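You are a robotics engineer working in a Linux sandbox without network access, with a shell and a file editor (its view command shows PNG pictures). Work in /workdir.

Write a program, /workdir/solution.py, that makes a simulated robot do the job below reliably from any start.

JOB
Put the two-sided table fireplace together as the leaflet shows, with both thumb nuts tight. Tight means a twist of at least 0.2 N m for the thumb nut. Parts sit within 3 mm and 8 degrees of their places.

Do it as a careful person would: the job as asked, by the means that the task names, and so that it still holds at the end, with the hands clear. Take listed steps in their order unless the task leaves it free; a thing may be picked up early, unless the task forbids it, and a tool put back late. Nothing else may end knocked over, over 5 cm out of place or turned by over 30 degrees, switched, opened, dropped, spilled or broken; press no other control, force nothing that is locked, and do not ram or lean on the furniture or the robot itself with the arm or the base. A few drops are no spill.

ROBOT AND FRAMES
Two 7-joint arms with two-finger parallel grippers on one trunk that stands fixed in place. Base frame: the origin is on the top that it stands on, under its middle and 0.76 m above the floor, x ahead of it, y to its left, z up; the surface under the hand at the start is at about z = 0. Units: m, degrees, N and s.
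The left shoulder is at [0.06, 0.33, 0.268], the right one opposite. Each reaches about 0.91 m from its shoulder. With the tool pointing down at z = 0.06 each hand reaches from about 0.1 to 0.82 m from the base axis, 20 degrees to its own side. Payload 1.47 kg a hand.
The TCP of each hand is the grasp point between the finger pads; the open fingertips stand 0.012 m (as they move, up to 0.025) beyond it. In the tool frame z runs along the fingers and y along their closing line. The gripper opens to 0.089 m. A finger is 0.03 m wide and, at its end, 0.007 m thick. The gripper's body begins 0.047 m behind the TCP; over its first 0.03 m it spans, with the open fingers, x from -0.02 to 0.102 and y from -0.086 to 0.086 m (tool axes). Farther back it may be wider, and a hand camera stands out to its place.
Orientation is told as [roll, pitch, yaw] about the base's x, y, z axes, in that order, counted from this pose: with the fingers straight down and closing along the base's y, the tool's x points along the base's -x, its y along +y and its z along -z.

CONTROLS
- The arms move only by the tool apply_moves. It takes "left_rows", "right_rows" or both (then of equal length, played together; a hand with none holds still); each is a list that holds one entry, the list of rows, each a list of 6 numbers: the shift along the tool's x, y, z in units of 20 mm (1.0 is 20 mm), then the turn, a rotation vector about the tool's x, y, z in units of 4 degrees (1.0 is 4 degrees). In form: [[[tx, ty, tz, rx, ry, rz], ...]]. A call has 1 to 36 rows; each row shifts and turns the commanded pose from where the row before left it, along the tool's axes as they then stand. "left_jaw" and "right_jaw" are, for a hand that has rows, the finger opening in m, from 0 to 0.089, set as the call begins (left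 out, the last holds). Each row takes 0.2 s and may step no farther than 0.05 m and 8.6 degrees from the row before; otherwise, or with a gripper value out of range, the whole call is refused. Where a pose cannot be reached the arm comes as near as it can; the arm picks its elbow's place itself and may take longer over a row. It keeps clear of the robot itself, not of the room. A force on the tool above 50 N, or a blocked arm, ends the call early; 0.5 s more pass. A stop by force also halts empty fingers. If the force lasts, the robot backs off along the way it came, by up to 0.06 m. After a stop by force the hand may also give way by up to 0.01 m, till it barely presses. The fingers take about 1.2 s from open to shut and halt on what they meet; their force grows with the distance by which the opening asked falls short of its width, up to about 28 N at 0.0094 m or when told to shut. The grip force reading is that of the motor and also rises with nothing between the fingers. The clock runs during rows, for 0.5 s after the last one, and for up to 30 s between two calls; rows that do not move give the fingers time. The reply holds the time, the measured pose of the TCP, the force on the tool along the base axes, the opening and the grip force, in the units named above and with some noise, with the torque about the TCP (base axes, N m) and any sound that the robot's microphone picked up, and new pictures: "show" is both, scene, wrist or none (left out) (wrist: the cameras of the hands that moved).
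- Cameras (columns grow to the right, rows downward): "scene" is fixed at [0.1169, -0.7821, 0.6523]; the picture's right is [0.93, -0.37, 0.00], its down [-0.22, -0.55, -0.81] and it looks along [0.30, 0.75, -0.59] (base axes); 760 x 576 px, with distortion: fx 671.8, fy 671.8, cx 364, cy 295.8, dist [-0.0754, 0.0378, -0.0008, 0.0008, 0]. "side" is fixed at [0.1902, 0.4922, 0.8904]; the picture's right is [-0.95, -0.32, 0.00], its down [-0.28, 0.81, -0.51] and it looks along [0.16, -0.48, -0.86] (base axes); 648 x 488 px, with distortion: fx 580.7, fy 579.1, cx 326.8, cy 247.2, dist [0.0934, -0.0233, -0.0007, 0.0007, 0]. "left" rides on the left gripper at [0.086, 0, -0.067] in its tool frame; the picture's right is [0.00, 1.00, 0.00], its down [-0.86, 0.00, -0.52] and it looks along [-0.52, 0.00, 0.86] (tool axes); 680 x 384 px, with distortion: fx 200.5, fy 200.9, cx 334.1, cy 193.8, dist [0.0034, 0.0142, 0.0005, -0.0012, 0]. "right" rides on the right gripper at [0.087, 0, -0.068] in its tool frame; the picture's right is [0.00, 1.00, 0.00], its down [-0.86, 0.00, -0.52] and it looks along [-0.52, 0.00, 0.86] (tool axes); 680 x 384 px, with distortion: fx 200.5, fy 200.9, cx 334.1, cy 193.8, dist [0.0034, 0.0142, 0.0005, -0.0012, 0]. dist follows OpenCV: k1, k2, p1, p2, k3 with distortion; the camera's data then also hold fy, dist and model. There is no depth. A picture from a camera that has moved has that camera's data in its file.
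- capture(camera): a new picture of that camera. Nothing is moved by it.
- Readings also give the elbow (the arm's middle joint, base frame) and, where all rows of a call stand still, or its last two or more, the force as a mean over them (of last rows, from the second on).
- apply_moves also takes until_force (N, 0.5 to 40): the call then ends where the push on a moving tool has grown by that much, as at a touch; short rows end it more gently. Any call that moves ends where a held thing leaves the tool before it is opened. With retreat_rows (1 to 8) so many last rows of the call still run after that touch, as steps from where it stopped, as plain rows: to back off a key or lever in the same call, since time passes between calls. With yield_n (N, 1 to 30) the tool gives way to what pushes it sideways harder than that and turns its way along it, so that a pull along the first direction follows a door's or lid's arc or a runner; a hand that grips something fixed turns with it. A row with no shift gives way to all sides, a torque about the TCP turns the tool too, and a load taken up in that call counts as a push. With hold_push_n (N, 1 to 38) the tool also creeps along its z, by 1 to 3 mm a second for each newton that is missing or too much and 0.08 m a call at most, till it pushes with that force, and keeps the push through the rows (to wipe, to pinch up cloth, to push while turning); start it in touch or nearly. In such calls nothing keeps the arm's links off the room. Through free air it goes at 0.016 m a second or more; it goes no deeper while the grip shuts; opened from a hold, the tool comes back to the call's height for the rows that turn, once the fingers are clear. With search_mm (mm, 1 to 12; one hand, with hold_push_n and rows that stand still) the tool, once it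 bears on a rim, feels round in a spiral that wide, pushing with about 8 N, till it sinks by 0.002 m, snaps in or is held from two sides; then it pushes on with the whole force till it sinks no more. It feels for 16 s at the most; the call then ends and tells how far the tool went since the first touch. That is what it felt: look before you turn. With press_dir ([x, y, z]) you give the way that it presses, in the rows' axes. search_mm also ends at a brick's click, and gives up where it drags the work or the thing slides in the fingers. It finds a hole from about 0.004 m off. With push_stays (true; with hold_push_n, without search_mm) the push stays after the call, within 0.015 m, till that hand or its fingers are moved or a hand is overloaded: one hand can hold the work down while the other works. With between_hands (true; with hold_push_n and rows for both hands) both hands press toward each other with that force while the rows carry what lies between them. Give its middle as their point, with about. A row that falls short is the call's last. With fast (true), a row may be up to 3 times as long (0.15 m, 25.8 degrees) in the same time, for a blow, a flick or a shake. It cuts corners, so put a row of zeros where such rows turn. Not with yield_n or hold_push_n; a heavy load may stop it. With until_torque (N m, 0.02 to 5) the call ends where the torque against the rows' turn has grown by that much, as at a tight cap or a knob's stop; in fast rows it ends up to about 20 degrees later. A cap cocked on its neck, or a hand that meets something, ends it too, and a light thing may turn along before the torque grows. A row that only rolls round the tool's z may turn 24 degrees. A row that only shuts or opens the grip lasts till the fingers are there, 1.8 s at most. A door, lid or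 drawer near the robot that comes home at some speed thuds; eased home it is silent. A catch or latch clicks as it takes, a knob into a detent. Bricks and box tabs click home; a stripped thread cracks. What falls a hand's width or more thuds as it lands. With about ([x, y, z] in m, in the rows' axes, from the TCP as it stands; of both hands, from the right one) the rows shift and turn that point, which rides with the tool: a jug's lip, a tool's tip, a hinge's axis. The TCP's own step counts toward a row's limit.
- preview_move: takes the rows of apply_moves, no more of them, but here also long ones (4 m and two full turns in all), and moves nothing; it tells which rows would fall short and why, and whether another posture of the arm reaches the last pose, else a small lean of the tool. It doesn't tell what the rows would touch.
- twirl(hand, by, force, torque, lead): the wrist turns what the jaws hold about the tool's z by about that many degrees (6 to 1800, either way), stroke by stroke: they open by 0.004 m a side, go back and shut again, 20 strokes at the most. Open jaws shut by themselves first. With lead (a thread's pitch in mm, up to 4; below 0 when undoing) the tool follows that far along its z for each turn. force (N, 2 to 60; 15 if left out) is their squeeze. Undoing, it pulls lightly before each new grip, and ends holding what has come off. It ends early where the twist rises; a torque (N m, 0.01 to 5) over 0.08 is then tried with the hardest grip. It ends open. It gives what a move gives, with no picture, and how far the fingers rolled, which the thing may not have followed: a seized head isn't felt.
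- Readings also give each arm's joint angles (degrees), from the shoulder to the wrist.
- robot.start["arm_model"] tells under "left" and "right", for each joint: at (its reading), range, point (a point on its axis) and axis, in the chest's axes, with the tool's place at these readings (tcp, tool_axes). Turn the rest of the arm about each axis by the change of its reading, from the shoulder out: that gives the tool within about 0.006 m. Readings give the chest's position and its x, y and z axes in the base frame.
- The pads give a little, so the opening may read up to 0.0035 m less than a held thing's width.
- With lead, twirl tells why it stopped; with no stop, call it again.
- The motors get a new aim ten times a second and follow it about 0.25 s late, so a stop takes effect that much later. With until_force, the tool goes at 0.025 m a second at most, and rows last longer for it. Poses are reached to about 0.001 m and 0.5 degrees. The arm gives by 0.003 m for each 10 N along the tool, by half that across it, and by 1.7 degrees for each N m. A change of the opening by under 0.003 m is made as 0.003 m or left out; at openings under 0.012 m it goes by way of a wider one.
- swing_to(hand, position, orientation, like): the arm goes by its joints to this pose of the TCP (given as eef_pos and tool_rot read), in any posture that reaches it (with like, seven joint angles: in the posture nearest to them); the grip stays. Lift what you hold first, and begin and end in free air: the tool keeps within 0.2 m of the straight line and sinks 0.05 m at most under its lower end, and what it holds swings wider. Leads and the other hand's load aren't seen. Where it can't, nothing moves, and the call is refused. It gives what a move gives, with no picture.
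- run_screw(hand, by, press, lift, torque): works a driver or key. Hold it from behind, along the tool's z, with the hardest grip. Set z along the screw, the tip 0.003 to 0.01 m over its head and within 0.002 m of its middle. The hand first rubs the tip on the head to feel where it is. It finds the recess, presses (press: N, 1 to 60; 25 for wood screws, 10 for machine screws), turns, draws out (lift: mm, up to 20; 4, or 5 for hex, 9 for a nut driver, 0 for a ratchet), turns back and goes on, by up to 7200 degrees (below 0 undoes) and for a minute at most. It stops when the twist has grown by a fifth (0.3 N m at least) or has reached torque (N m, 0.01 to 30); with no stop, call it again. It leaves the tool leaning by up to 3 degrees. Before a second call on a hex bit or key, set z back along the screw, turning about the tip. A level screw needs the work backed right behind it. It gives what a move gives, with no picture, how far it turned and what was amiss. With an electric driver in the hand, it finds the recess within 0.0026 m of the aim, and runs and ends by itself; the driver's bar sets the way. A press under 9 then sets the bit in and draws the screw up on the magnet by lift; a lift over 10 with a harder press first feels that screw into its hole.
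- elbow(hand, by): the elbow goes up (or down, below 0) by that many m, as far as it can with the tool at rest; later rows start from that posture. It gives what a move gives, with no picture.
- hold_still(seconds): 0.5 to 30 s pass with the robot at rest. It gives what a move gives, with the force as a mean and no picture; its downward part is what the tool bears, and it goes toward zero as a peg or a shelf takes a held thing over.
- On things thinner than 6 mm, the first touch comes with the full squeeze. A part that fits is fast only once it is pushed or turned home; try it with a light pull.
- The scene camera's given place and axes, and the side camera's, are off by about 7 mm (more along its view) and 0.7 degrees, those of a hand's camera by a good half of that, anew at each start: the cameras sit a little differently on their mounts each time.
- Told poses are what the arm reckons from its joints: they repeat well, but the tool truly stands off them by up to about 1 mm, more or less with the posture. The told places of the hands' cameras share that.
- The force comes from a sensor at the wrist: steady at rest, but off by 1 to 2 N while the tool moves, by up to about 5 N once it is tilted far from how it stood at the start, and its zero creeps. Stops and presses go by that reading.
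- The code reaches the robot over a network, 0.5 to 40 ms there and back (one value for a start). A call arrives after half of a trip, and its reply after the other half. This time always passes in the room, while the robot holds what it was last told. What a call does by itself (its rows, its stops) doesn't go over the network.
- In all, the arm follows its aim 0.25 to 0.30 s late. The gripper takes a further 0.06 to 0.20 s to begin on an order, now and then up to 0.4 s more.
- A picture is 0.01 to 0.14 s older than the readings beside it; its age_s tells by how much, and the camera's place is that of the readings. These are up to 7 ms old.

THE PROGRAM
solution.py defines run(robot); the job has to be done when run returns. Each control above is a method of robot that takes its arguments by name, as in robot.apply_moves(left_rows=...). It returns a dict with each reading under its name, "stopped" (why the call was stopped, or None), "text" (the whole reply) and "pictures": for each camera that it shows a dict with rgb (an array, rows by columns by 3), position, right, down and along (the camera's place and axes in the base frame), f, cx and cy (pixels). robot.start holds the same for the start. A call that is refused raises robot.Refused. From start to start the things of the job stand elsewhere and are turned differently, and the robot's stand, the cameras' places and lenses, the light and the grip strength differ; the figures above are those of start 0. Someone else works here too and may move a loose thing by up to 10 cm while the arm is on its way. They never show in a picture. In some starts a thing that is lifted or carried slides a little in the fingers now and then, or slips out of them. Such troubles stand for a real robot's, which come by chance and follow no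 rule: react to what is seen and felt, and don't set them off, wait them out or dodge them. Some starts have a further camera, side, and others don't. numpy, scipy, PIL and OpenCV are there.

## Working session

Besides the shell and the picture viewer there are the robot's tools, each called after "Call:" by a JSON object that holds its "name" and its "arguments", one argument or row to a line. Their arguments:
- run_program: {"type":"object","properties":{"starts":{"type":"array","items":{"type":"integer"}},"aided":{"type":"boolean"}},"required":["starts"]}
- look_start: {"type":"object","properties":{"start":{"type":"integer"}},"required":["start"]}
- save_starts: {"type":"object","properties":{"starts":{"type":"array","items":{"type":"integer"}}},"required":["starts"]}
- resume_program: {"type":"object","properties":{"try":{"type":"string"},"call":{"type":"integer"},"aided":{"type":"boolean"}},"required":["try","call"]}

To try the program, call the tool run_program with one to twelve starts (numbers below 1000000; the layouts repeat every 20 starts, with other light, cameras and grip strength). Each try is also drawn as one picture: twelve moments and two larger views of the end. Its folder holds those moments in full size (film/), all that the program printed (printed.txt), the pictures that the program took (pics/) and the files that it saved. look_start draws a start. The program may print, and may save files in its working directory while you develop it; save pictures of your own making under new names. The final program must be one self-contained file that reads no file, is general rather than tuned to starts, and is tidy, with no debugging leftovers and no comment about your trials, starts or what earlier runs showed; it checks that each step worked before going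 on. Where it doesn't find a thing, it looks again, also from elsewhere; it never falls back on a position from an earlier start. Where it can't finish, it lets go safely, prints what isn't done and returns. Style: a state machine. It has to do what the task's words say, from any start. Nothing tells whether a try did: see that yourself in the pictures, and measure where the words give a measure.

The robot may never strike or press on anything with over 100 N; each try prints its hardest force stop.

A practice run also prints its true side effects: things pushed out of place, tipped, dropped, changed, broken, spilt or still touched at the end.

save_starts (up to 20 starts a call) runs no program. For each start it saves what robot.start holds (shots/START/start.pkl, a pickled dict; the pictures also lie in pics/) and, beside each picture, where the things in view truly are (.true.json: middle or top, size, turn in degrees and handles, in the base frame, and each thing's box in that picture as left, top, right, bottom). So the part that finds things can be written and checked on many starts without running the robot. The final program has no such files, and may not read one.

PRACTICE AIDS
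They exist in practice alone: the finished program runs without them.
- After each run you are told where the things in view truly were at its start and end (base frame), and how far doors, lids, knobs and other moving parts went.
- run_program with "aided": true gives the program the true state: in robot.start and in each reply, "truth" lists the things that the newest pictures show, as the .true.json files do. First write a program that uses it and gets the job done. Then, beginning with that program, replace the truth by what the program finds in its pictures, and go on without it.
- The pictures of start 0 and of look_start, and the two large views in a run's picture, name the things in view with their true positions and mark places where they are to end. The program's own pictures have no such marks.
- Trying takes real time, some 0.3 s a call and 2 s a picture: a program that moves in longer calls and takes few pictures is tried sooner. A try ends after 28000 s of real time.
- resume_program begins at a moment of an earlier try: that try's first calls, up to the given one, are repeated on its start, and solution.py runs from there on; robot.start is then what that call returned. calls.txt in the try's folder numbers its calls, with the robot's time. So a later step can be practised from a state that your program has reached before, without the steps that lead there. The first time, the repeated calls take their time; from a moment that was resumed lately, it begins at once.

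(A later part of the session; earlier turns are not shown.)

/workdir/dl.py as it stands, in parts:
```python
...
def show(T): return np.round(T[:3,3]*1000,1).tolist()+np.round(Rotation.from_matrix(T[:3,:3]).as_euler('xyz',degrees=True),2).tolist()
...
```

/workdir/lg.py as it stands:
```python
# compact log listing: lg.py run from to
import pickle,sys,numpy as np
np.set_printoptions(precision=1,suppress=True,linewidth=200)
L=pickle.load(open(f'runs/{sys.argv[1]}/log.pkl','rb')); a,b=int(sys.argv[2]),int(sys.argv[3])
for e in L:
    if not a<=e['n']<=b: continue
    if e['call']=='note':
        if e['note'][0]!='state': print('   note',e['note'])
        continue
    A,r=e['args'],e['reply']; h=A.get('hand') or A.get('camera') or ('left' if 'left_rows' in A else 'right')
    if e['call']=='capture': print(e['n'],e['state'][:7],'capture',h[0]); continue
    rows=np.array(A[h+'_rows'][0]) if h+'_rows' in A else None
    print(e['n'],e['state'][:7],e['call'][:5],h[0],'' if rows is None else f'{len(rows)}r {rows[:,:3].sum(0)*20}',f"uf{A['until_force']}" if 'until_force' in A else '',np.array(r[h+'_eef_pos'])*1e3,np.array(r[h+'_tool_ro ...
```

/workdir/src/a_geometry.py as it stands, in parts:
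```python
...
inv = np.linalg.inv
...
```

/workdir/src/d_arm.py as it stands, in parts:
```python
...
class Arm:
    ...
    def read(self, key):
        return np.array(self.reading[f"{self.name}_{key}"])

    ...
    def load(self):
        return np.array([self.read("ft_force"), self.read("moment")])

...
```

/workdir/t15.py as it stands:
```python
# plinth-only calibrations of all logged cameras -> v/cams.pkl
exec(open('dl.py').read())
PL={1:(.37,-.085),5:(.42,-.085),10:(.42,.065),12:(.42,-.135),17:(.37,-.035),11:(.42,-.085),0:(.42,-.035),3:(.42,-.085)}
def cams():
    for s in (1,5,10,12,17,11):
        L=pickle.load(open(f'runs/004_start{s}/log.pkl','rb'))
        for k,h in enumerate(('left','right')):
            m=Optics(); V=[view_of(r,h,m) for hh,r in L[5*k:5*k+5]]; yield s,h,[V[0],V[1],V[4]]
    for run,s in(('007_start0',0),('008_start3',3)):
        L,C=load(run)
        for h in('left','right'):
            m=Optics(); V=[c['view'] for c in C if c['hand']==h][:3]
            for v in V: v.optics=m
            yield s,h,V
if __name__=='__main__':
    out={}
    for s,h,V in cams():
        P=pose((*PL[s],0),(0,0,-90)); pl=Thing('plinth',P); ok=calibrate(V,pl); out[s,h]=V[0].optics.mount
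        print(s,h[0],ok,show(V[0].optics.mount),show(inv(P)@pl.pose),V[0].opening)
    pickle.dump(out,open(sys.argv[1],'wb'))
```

View /workdir/v/m.png

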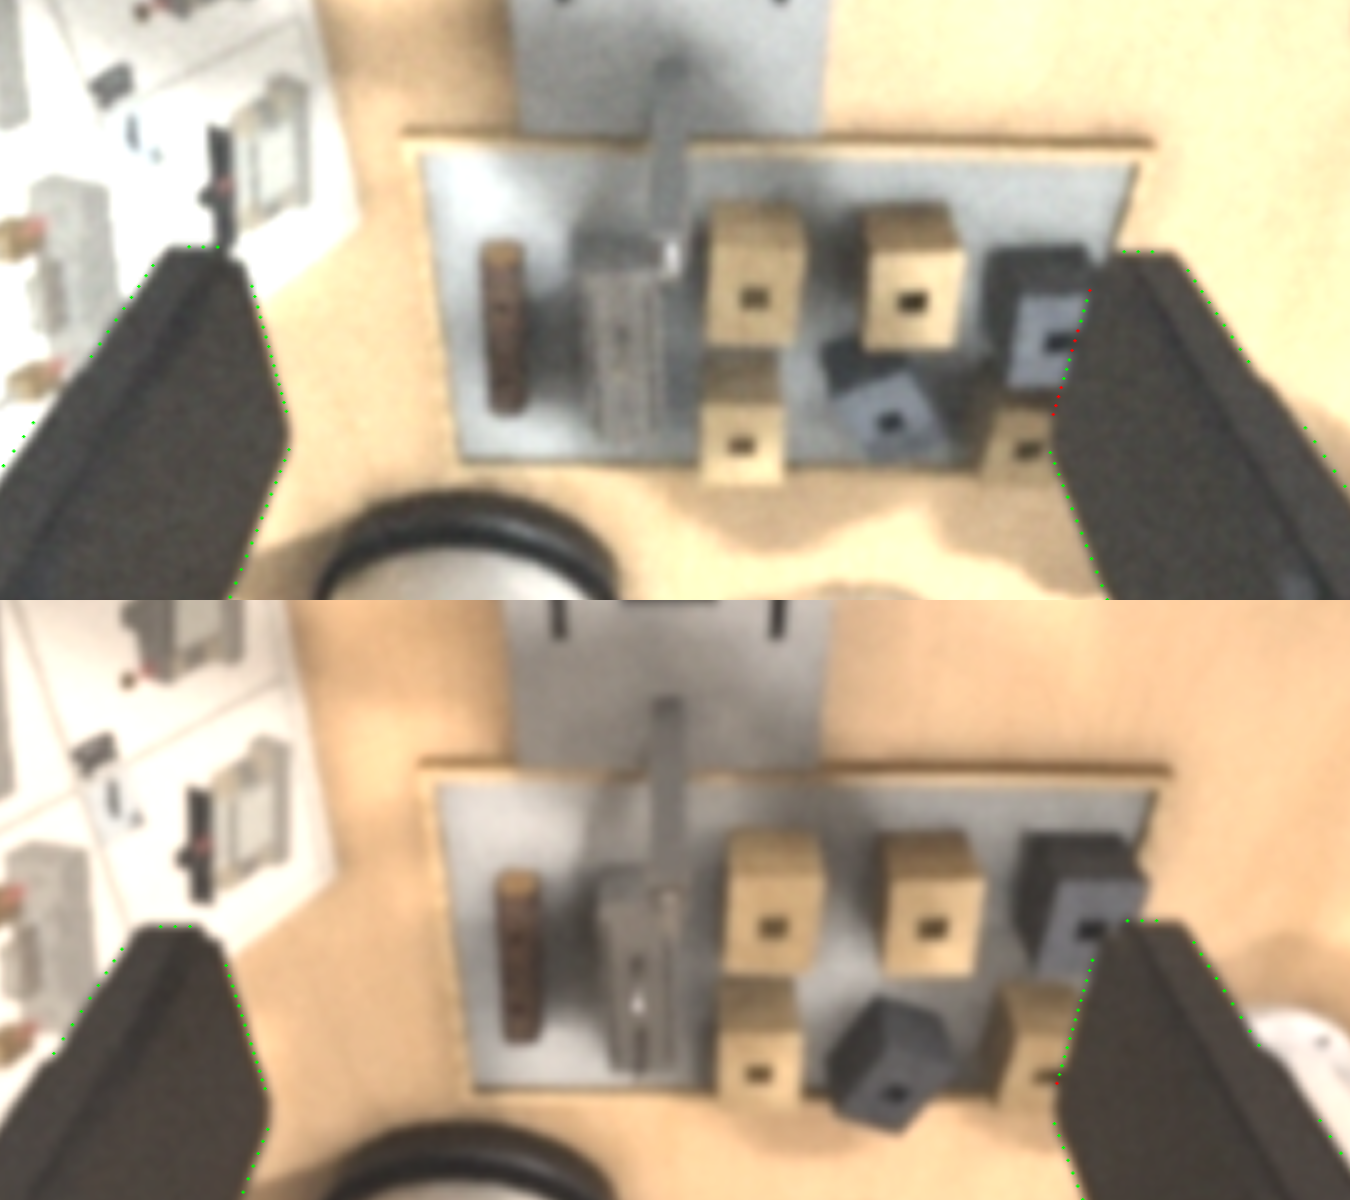

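```bash
cd /workdir && cat > t9.py <<'E'
exec(open('t15.py').read().split("if __name__")[0])
for s,h,V in list(cams())[1::4]:
    print(s,h,[show(inv(v.tool)@v.told) for v in V],[v.opening for v in V])
L,C=load('009_start0')
for c in C[::3]: print(c['hand'],show(inv(c['tool'])@c['view'].told),c['reply']['pictures'][c['hand']].get('age_s'))
E
python3 t9.py; grep -n "def calibrate" -A32 src/c_vision.py | head -5
```

```text
1 right [[85.9, -1.0, -67.4, -31.19, 0.07, 90.06], [85.5, 0.5, -67.5, -31.09, 0.05, 89.96], [87.2, 1.2, -67.6, -31.07, -0.04, 90.05]] [0.0887, 0.0887, 0.0887]
10 right [[87.8, 0.2, -67.7, -31.25, -0.05, 90.03], [87.1, -0.6, -67.5, -31.22, 0.08, 90.01], [85.6, -0.2, -67.8, -31.08, 0.06, 90.06]] [0.0889, 0.0889, 0.0889]
17 right [[85.9, 1.2, -67.8, -31.09, -0.01, 90.0], [87.8, 0.6, -67.4, -31.14, -0.09, 89.96], [87.2, -0.8, -67.7, -31.24, -0.01, 90.02]] [0.0887, 0.0887, 0.0887]
0 right [[86.2, -1.0, -67.3, -31.13, -0.0, 90.0], [85.9, 0.2, -67.3, -31.16, -0.05, 90.02], [86.7, 1.0, -67.7, -31.12, -0.05, 89.98]] [0.0888, 0.0888, 0.0888]
right [85.9, 0.4, -67.4, -31.16, -0.02, 90.08] 0.055
right [86.5, 0.9, -67.7, -31.17, -0.01, 90.02] 0.023
left [86.0, 0.0, -68.0, -31.15, 0.06, 90.03] 0.033
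right [86.5, 1.2, -67.7, -31.15, -0.05, 90.06] 0.029
left [86.0, 0.0, -68.0, -31.19, -0.02, 90.05] 0.028
right [87.0, 1.0, -67.5, -31.15, 0.04, 90.02] 0.029
right [85.7, -0.6, -67.5, -31.08, -0.05, 90.05] 0.03
296:def calibrate(views, plinth):
297-    """Find a camera's optics, and the plinth, from several pictures of the plinth."""
298-    optics = views[0].optics
299-    for stage in range(3):
300-        matches = []
```

```bash
cd /workdir && ls && wc -l src/*.py && cat build.sh
```

```text
__pycache__
build.sh
dl.py
dv.py
kin.py
lg.py
mont.py
o1.py
o2.py
pics
runs
shapefit.py
shots
solution.py
src
start0
t1.py
t10.py
t11.py
t12.py
t13.py
t14.py
t15.py
t16.py
t2.py
t3.py
t4.py
t5.py
t6.py
t7.py
t8.py
t9.py
truth.py
v
x_nut.py
x_probe.py
x_rec.py
x_run.py
x_survey.py
   97 src/a_geometry.py
  281 src/b_shapes.py
  325 src/c_vision.py
  174 src/d_arm.py
  124 src/e_plan.py
  478 src/f_job.py
    2 src/g_run.py
 1481 total
#!/bin/bash
cd /workdir; cat src/[a-w]_*.py "$@" > solution.py; python3 -m py_compile solution.py && wc -l solution.py
```

```bash
cd /workdir && cat src/a_geometry.py src/b_shapes.py
```

```text
"""Put the two-sided table fireplace together as its leaflet shows.

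Everything is found with the hand cameras, by fitting edge models of the parts to their pictures.
A state machine takes each part through: choose, pick, align, insert, release and verify.
Lengths are in metres, angles in degrees, poses are 4 x 4 matrices in the base frame.
"""
import itertools
from collections import Counter, namedtuple

import cv2
import numpy as np
from scipy.spatial.transform import Rotation

# ---------------------------------------------------------------------------------------------
# Poses
# ---------------------------------------------------------------------------------------------

X, Y, Z = np.eye(3)
DOWN = np.diag([-1.0, 1.0, -1.0, 1.0])
inv = np.linalg.inv


def pose(position=(0, 0, 0), rotvec=(0, 0, 0)):
    result = np.eye(4)
    result[:3, :3] = cv2.Rodrigues(np.radians(np.asarray(rotvec, float)))[0]
    result[:3, 3] = position
    return result


def shift(x=0.0, y=0.0, z=0.0):
    return pose((x, y, z))


def turn(x=0.0, y=0.0, z=0.0):
    return pose(rotvec=(x, y, z))


def rotvec_of(frame):
    return Rotation.from_matrix(frame[:3, :3]).as_rotvec(degrees=True)


def yaw_of(frame):
    return np.degrees(np.arctan2(frame[1, 0], frame[0, 0]))


def lean_of(frame):
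    return np.degrees(np.arccos(np.clip(frame[2, 2], -1, 1)))


def upright(frame, z=None):
    """The same place and yaw, standing level."""
    return pose((frame[0, 3], frame[1, 3], frame[2, 3] if z is None else z), (0, 0, yaw_of(frame)))


def at_height(frame, z):
    return shift(z=z - frame[2, 3]) @ frame


def between(start, goal, share):
    frame = start @ pose(rotvec=share * rotvec_of(inv(start) @ goal))
    return pose(share * (goal[:3, 3] - start[:3, 3])) @ frame


def apply(frame, points):
    return np.asarray(points) @ frame[:3, :3].T + frame[:3, 3]


def unit(vectors):
    return vectors / (np.linalg.norm(vectors, axis=-1, keepdims=True) + 1e-12)


def wrap(angle, period=360.0):
    return (angle + period / 2) % period - period / 2


def distance(a, b):
    return np.linalg.norm(a[:3, 3] - b[:3, 3])


def box_gap(points, boxes):
    """Signed distance from each point to the nearest of some boxes, given as (low, high) corners."""
    over = np.maximum(boxes[:, 0] - points[:, None], points[:, None] - boxes[:, 1])
    return (np.linalg.norm(np.maximum(over, 0), axis=2) + np.minimum(over.max(2), 0)).min(1)


def hidden_by(points, eye, boxes):
    """Which points have one of the boxes between them and the eye."""
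    ray = (eye - points)[:, None] + 1e-12
    near, far = (boxes[:, 0] - points[:, None]) / ray, (boxes[:, 1] - points[:, None]) / ray
    enter, leave = np.minimum(near, far).max(2), np.maximum(near, far).min(2)
    return (np.maximum(enter, 0) < np.minimum(leave, 1)).any(1)


def grown(boxes, margin):
    return boxes + np.array([-margin, margin])[:, None]


# ---------------------------------------------------------------------------------------------
# The parts. Each has its origin under its middle and its x along its length.
# ---------------------------------------------------------------------------------------------

TRAY_FLOOR = 0.005
PLINTH_TOP = 0.036
POST_X = 0.1
POST_TOP = 0.1425
STUD_TOP = 0.155
POCKET_FLOOR = 0.021
SLOT_Y = 0.04
SLOT_FLOOR = 0.021
BLOCK_HEIGHT = 0.036
BURNER_TOP = 0.03
PIN_X = 0.024
PIN_TOP = 0.06
LOG_HEIGHT = 0.018
PANE_HEIGHT = 0.121
RACK_HEIGHT = 0.018
HOOD_PLATE = 0.004
HOOD_HEIGHT = 0.048
NUT_HEIGHT = 0.016
THREAD_PITCH = 0.001

Edges = namedtuple("Edges", "point tangent dark length")


def span(half, count):
    return np.linspace(-half, half, count)


def patch(xs, ys, zs):
    return np.array(list(itertools.product(xs, ys, zs)))


def rectangle(half_x, half_y, z, x=0.0, y=0.0):
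    return np.array([(x + a * half_x, y + b * half_y, z) for a, b in ((1, 1), (-1, 1), (-1, -1), (1, -1))])


def circle(radius, z, x=0.0, count=12):
    angle = np.arange(count) * 2 * np.pi / count
    reach = radius / np.cos(np.pi / count)
    return np.stack([x + reach * np.cos(angle), reach * np.sin(angle), np.full(count, z)], 1)


def sides(corners):
    return zip(corners, np.roll(corners, -1, 0))


class Shape:
    """The edges by which a thing is seen, and the boxes by which it hides and blocks others."""

    def __init__(self, plane, period=180, spacing=0.003, bevel=0.0):
        self.plane, self.period, self.spacing, self.bevel = plane, period, spacing, bevel
        self.samples = np.zeros((0, 18))
        self.boxes = np.zeros((0, 2, 3))
        self.solid = np.zeros((0, 3))
        self.rods = []
        self.skin = self.colour = None

    def paint(self, skin, light, warmth):
        """Points of plain surface, and the range of their log brightness and log red to blue against the plinth."""
        self.skin, self.colour = skin, np.array([light, warmth])

    def line(self, a, b, faces=(Z, Z), dark=(0, 0, 0), weight=1.0, rim=False, key=False):
        """An edge between two faces. A rim shows only as outline; key edges lead the search."""
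        a, b = np.asarray(a, float), np.asarray(b, float)
        length = np.linalg.norm(b - a)
        count = max(1, round(length / self.spacing))
        rest = np.concatenate([unit(b - a), *faces, dark, [weight * length / count, rim, key]])
        points = a + np.outer((np.arange(count) + 0.5) / count, b - a)
        self.samples = np.vstack([self.samples, np.hstack([points, np.tile(rest, (count, 1))])])

    def hole(self, corners, weight=1.0, dark=1, key=True):
        for a, b in sides(corners):
            self.line(a, b, dark=dark * unit(np.cross(Z, b - a)), weight=weight, key=key)

    def prism(self, corners, height, weight=1.0, foot=0.5, dark=0, rim=False, key=False):
        """An upright prism below the given top corners."""
        outward = [unit(np.cross(b - a, Z)) for a, b in sides(corners)]
        for i, (a, b) in enumerate(sides(corners)):
            inside = -dark * outward[i]
            self.line(a, b, (Z, outward[i]), inside, weight, rim, key)
            if foot:
                self.line(a - height * Z, b - height * Z, (-Z, outward[i]), inside, foot * weight, True)
            if len(corners) == 4:
                self.line(a, a - height * Z, (outward[i - 1], outward[i]), weight=0.7 * weight, rim=True)

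    def box(self, half_x, half_y, low, high, x=0.0):
        corners = np.array([(x - half_x, -half_y, low), (x + half_x, half_y, high)])
        points = patch(*(np.linspace(a, b, int((b - a) / 0.006) + 2) for a, b in corners.T))
        self.solid = np.vstack([self.solid, points[box_gap(points, corners[None]) > -1e-6]])
        self.boxes = np.vstack([self.boxes, [corners]])

    def rod(self, x, radius, low, high, weight=1.0):
        self.rods.append((x, radius, low, high, weight))

    def edges(self, eye):
        """The edges that face an eye, in the shape's own frame."""
        s = self.samples
        sight = unit(eye - s[:, :3])
        first, second = (sight * s[:, 6:9]).sum(1), (sight * s[:, 9:12]).sum(1)
        shown = np.where(s[:, 16] > 0, first * second < 0, np.maximum(first, second) > 0.1)
        bend, middle = (s[:, 6:9] * s[:, 9:12]).sum(1)[:, None], s[:, 6:9] + s[:, 9:12]
        crease = (np.minimum(first, second) > 0)[:, None] & (bend < 0.99)
        outward = unit(np.cross(s[:, 3:6], sight))
        outward = np.where(crease, unit(middle), outward * np.sign((outward * middle).sum(1))[:, None])
        points = s[:, :3] + self.bevel * (bend < 0.99) * (outward - middle / (1 + bend))
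        rows = [np.hstack([points, s[:, 3:6], s[:, 12:15] * ~crease, s[:, 15:16]])[shown]]
        for x, radius, low, high, weight in self.rods:
            across = unit(np.cross(eye - x * X, Z))
            heights = np.arange(low, high, 0.002)
            for side in (radius, -radius):
                points = x * X + side * across + np.outer(heights, Z)
                rows.append(np.hstack([points, np.tile([*Z, 0, 0, 0, 0.002 * weight], (len(heights), 1))]))
        rows = np.vstack(rows)
        rows = rows[~hidden_by(rows[:, :3] + 0.003 * unit(eye - rows[:, :3]), eye, grown(self.boxes, -0.0003))]
        return Edges(rows[:, :3], rows[:, 3:6], rows[:, 6:9], rows[:, 9])


def plinth_shape():
    shape = Shape(PLINTH_TOP, spacing=0.004)
    shape.prism(rectangle(0.13, 0.06, PLINTH_TOP), PLINTH_TOP, weight=0.6, foot=0, key=True)
    shape.box(0.13, 0.06, 0, PLINTH_TOP)
    shape.paint(patch(span(0.12, 9), (-0.052, -0.028, 0.028, 0.052), [PLINTH_TOP]), (-0.6, 0.6), (-0.3, 0.3))
    shape.hole(rectangle(0.056, 0.018, PLINTH_TOP), weight=0.6)
    for side in (1, -1):
        shape.hole(rectangle(0.071, 0.003, PLINTH_TOP, y=side * SLOT_Y))
        shape.prism(rectangle(0.0058, 0.0058, POST_TOP, side * POST_X), POST_TOP - PLINTH_TOP - 0.01, foot=0)
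        shape.box(0.0058, 0.0058, PLINTH_TOP, POST_TOP, side * POST_X)
        shape.rod(side * POST_X, 0.003, POST_TOP + 0.003, STUD_TOP - 0.002)
        shape.hole(circle(0.0025, STUD_TOP - 0.0003, side * POST_X), weight=2, dark=0, key=False)
        shape.box(0.002, 0.002, POST_TOP, STUD_TOP, side * POST_X)
    return shape


def rack_shape():
    shape = Shape(RACK_HEIGHT)
    shape.box(0.08, 0.018, 0, RACK_HEIGHT)
    return shape


def block_shape(light, warmth):
    shape = Shape(BLOCK_HEIGHT, bevel=0.0008)
    shape.prism(rectangle(0.028, 0.02, BLOCK_HEIGHT), BLOCK_HEIGHT, key=True)
    shape.hole(rectangle(0.0067, 0.0067, BLOCK_HEIGHT), weight=3)
    shape.box(0.028, 0.02, 0, BLOCK_HEIGHT)
    shape.paint(patch((-0.022, -0.014, 0.014, 0.022), span(0.014, 3), [BLOCK_HEIGHT]), light, warmth)
    return shape


def burner_shape():
    shape = Shape(BURNER_TOP, bevel=0.0006)
    shape.prism(rectangle(0.055, 0.017, BURNER_TOP), BURNER_TOP, foot=0.3, key=True)
    shape.box(0.055, 0.017, 0, BURNER_TOP)
    shape.paint(patch(span(0.048, 7), span(0.008, 3), [BURNER_TOP]), (-0.6, 1.0), (-0.1, 0.25))
    for side in (1, -1):
        shape.hole(rectangle(0.0464, 0.001, BURNER_TOP, y=side * 0.0136))
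        shape.rod(side * PIN_X, 0.0025, BURNER_TOP + 0.003, PIN_TOP - 0.002)
        shape.box(0.0015, 0.0015, BURNER_TOP, PIN_TOP, side * PIN_X)
    return shape


def log_shape(half, dark, light, warmth):
    shape = Shape(LOG_HEIGHT - 0.003, bevel=0.0008)
    upper = np.array([(0, 0.0101, 0.0042), (0, 0.0061, 0.009), (0, -0.0061, 0.009), (0, -0.0101, 0.0042)])
    ring = np.vstack([upper, -upper]) + LOG_HEIGHT / 2 * Z
    outward = [unit(np.cross(b - a, X)) for a, b in sides(ring)]
    for i, (a, b) in enumerate(sides(ring)):
        inside = -dark * unit(outward[i - 1] + outward[i])
        shape.line(a - half * X, a + half * X, (outward[i - 1], outward[i]), inside, rim=True, key=i in (0, 3))
        for end in (X, -X):
            shape.line(a + half * end, b + half * end, (outward[i], end), weight=1.5, key=i < 3)
    for side in (1, -1):
        shape.hole(circle(0.0031, LOG_HEIGHT, side * PIN_X), weight=4)
    shape.box(half, 0.005, 0, LOG_HEIGHT)
    shape.box(half, 0.0098, 0.0045, 0.0135)
    shape.paint(patch((0.005 - half, -0.014, -0.005, 0.005, 0.014, half - 0.005), span(0.003, 3), [LOG_HEIGHT]),
                light, warmth)
    return shape


def pane_shape():
    shape = Shape(PANE_HEIGHT - 0.003, bevel=0.001)
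    shape.prism(rectangle(0.07, 0.0032, PANE_HEIGHT), 0.0085, foot=1, dark=1, rim=True, key=True)
    shape.box(0.07, 0.003, PANE_HEIGHT - 0.0085, PANE_HEIGHT)
    shape.box(0.07, 0.002, 0, PANE_HEIGHT - 0.0085)
    shape.paint(patch(span(0.065, 14), [0], [PANE_HEIGHT - 0.001]), (-1.1, -0.35), (-0.1, 0.1))
    return shape


def hood_shape():
    shape = Shape(HOOD_PLATE, spacing=0.004)
    shape.prism(rectangle(0.122, 0.047, HOOD_PLATE), HOOD_PLATE, weight=0.7, foot=1, dark=1, rim=True, key=True)
    shape.prism(rectangle(0.017, 0.017, HOOD_HEIGHT), 0.02, weight=1.5, foot=0)
    shape.hole(rectangle(0.0575, 0.0414, HOOD_PLATE), dark=0)
    shape.box(0.122, 0.047, 0, HOOD_PLATE)
    shape.box(0.036, 0.029, 0, 0.016)
    shape.box(0.017, 0.017, 0, HOOD_HEIGHT)
    shape.paint(patch(span(0.114, 8), span(0.038, 4), [HOOD_PLATE]), (-1.0, -0.3), (-0.12, 0.02))
    for side in (1, -1):
        shape.hole(circle(0.0035, HOOD_PLATE, side * POST_X), dark=0, key=False)
    return shape


def nut_shape():
    shape = Shape(NUT_HEIGHT, period=0)
    shape.prism(circle(0.0127, NUT_HEIGHT - 0.001, count=24), 0.009, rim=True, key=True)
    shape.hole(circle(0.0034, NUT_HEIGHT), weight=3)
    shape.rod(0, 0.013, 0.007, NUT_HEIGHT - 0.001)
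    shape.box(0.009, 0.009, 0, NUT_HEIGHT)
    shape.solid = np.vstack([circle(0.0128, z) for z in span(0.008, 4) + NUT_HEIGHT / 2] + [shape.solid])
    shape.paint(circle(0.008, NUT_HEIGHT), (-0.6, 0.6), (0.6, 1.3))
    return shape


def fingers_shape():
    """The outline of the fully opened fingers as the hand's camera sees it, in the tool frame."""
    shape = Shape(0, spacing=0.0015)
    for side in (1, -1):
        for a, b, dark in FINGER_LINES:
            a, b, dark = np.array([a, b, dark]) * (1, side, 1)
            shape.line(a / 1000, b / 1000, (-Z, -Z), dark)
    return shape


FINGER_LINES = (((13, 47.5, 11), (13, 52, 11), -Z), ((9, 45, 11.5), (-12, 45, 11.5), Y), ((-14, 45, 9), (-14, 45, -18), Y),
                ((14, 53, 9), (14, 53, -5), -Y), ((14, 54, -11), (14, 54, -24), -Y))
SHAPES = {
    "fingers": fingers_shape(),
    "plinth": plinth_shape(),
    "rack": rack_shape(),
    "burner": burner_shape(),
    "brown log": log_shape(0.05, 1, (-1.1, -0.4), (0.15, 0.4)),
    "white log": log_shape(0.038, 0, (0.1, 0.6), (-0.02, 0.11)),
    "sandstone block": block_shape((-0.3, 0.55), (0.24, 0.48)),
    "slate block": block_shape((-0.7, 0.1), (-0.2, -0.03)),
    "glass pane": pane_shape(),
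    "hood": hood_shape(),
    "thumb nut": nut_shape(),
}


class Thing:
    def __init__(self, kind, frame):
        self.kind, self.shape, self.pose = kind, SHAPES[kind], frame

    @property
    def solid(self):
        return apply(self.pose, self.shape.solid)

    def gap(self, other):
        return box_gap(apply(inv(self.pose), other.solid), self.shape.boxes).min()

    def overlaps(self, other):
        return self.gap(other) < -0.0028

    def crowds(self, other):
        return min(self.gap(other), other.gap(self)) < 0.012

    def resembles(self, other):
        return self.kind == other.kind and distance(self.pose, other.pose) < 0.008


def tip_depth(opening):
    """How far the fingertips stand beyond the TCP: the fingers swing on parallel links."""
    return np.sqrt(0.055 ** 2 - (opening / 2 - 0.009) ** 2) - 0.0302


def hand_boxes(opening):
    """The gripper with its camera, in the tool frame."""
    tip, pad = tip_depth(opening), opening / 2
    boxes = [((-0.023, -0.05, -0.06), (0.023, 0.05, -0.047)), ((-0.029, -0.052, -0.085), (0.029, 0.052, -0.06)),
             ((-0.04, -0.052, -0.2), (0.04, 0.052, -0.085)), ((-0.06, -0.03, -0.125), (-0.03, 0.03, -0.08)),
             ((0.078, -0.02, -0.1), (0.11, 0.02, -0.062)), ((0.035, -0.008, -0.13), (0.08, 0.008, -0.092))]
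    for thick, back, front in ((0.008, 0.012, 0), (0.011, 0.038, 0.012), (0.024, 0.05, 0.038), (0.042, 0.1, 0.05)):
        boxes.append(((-0.016, pad, tip - back), (0.016, pad + thick, tip - front)))
        boxes.append(((-0.016, -pad - thick, tip - back), (0.016, -pad, tip - front)))
    return np.array(boxes)
```

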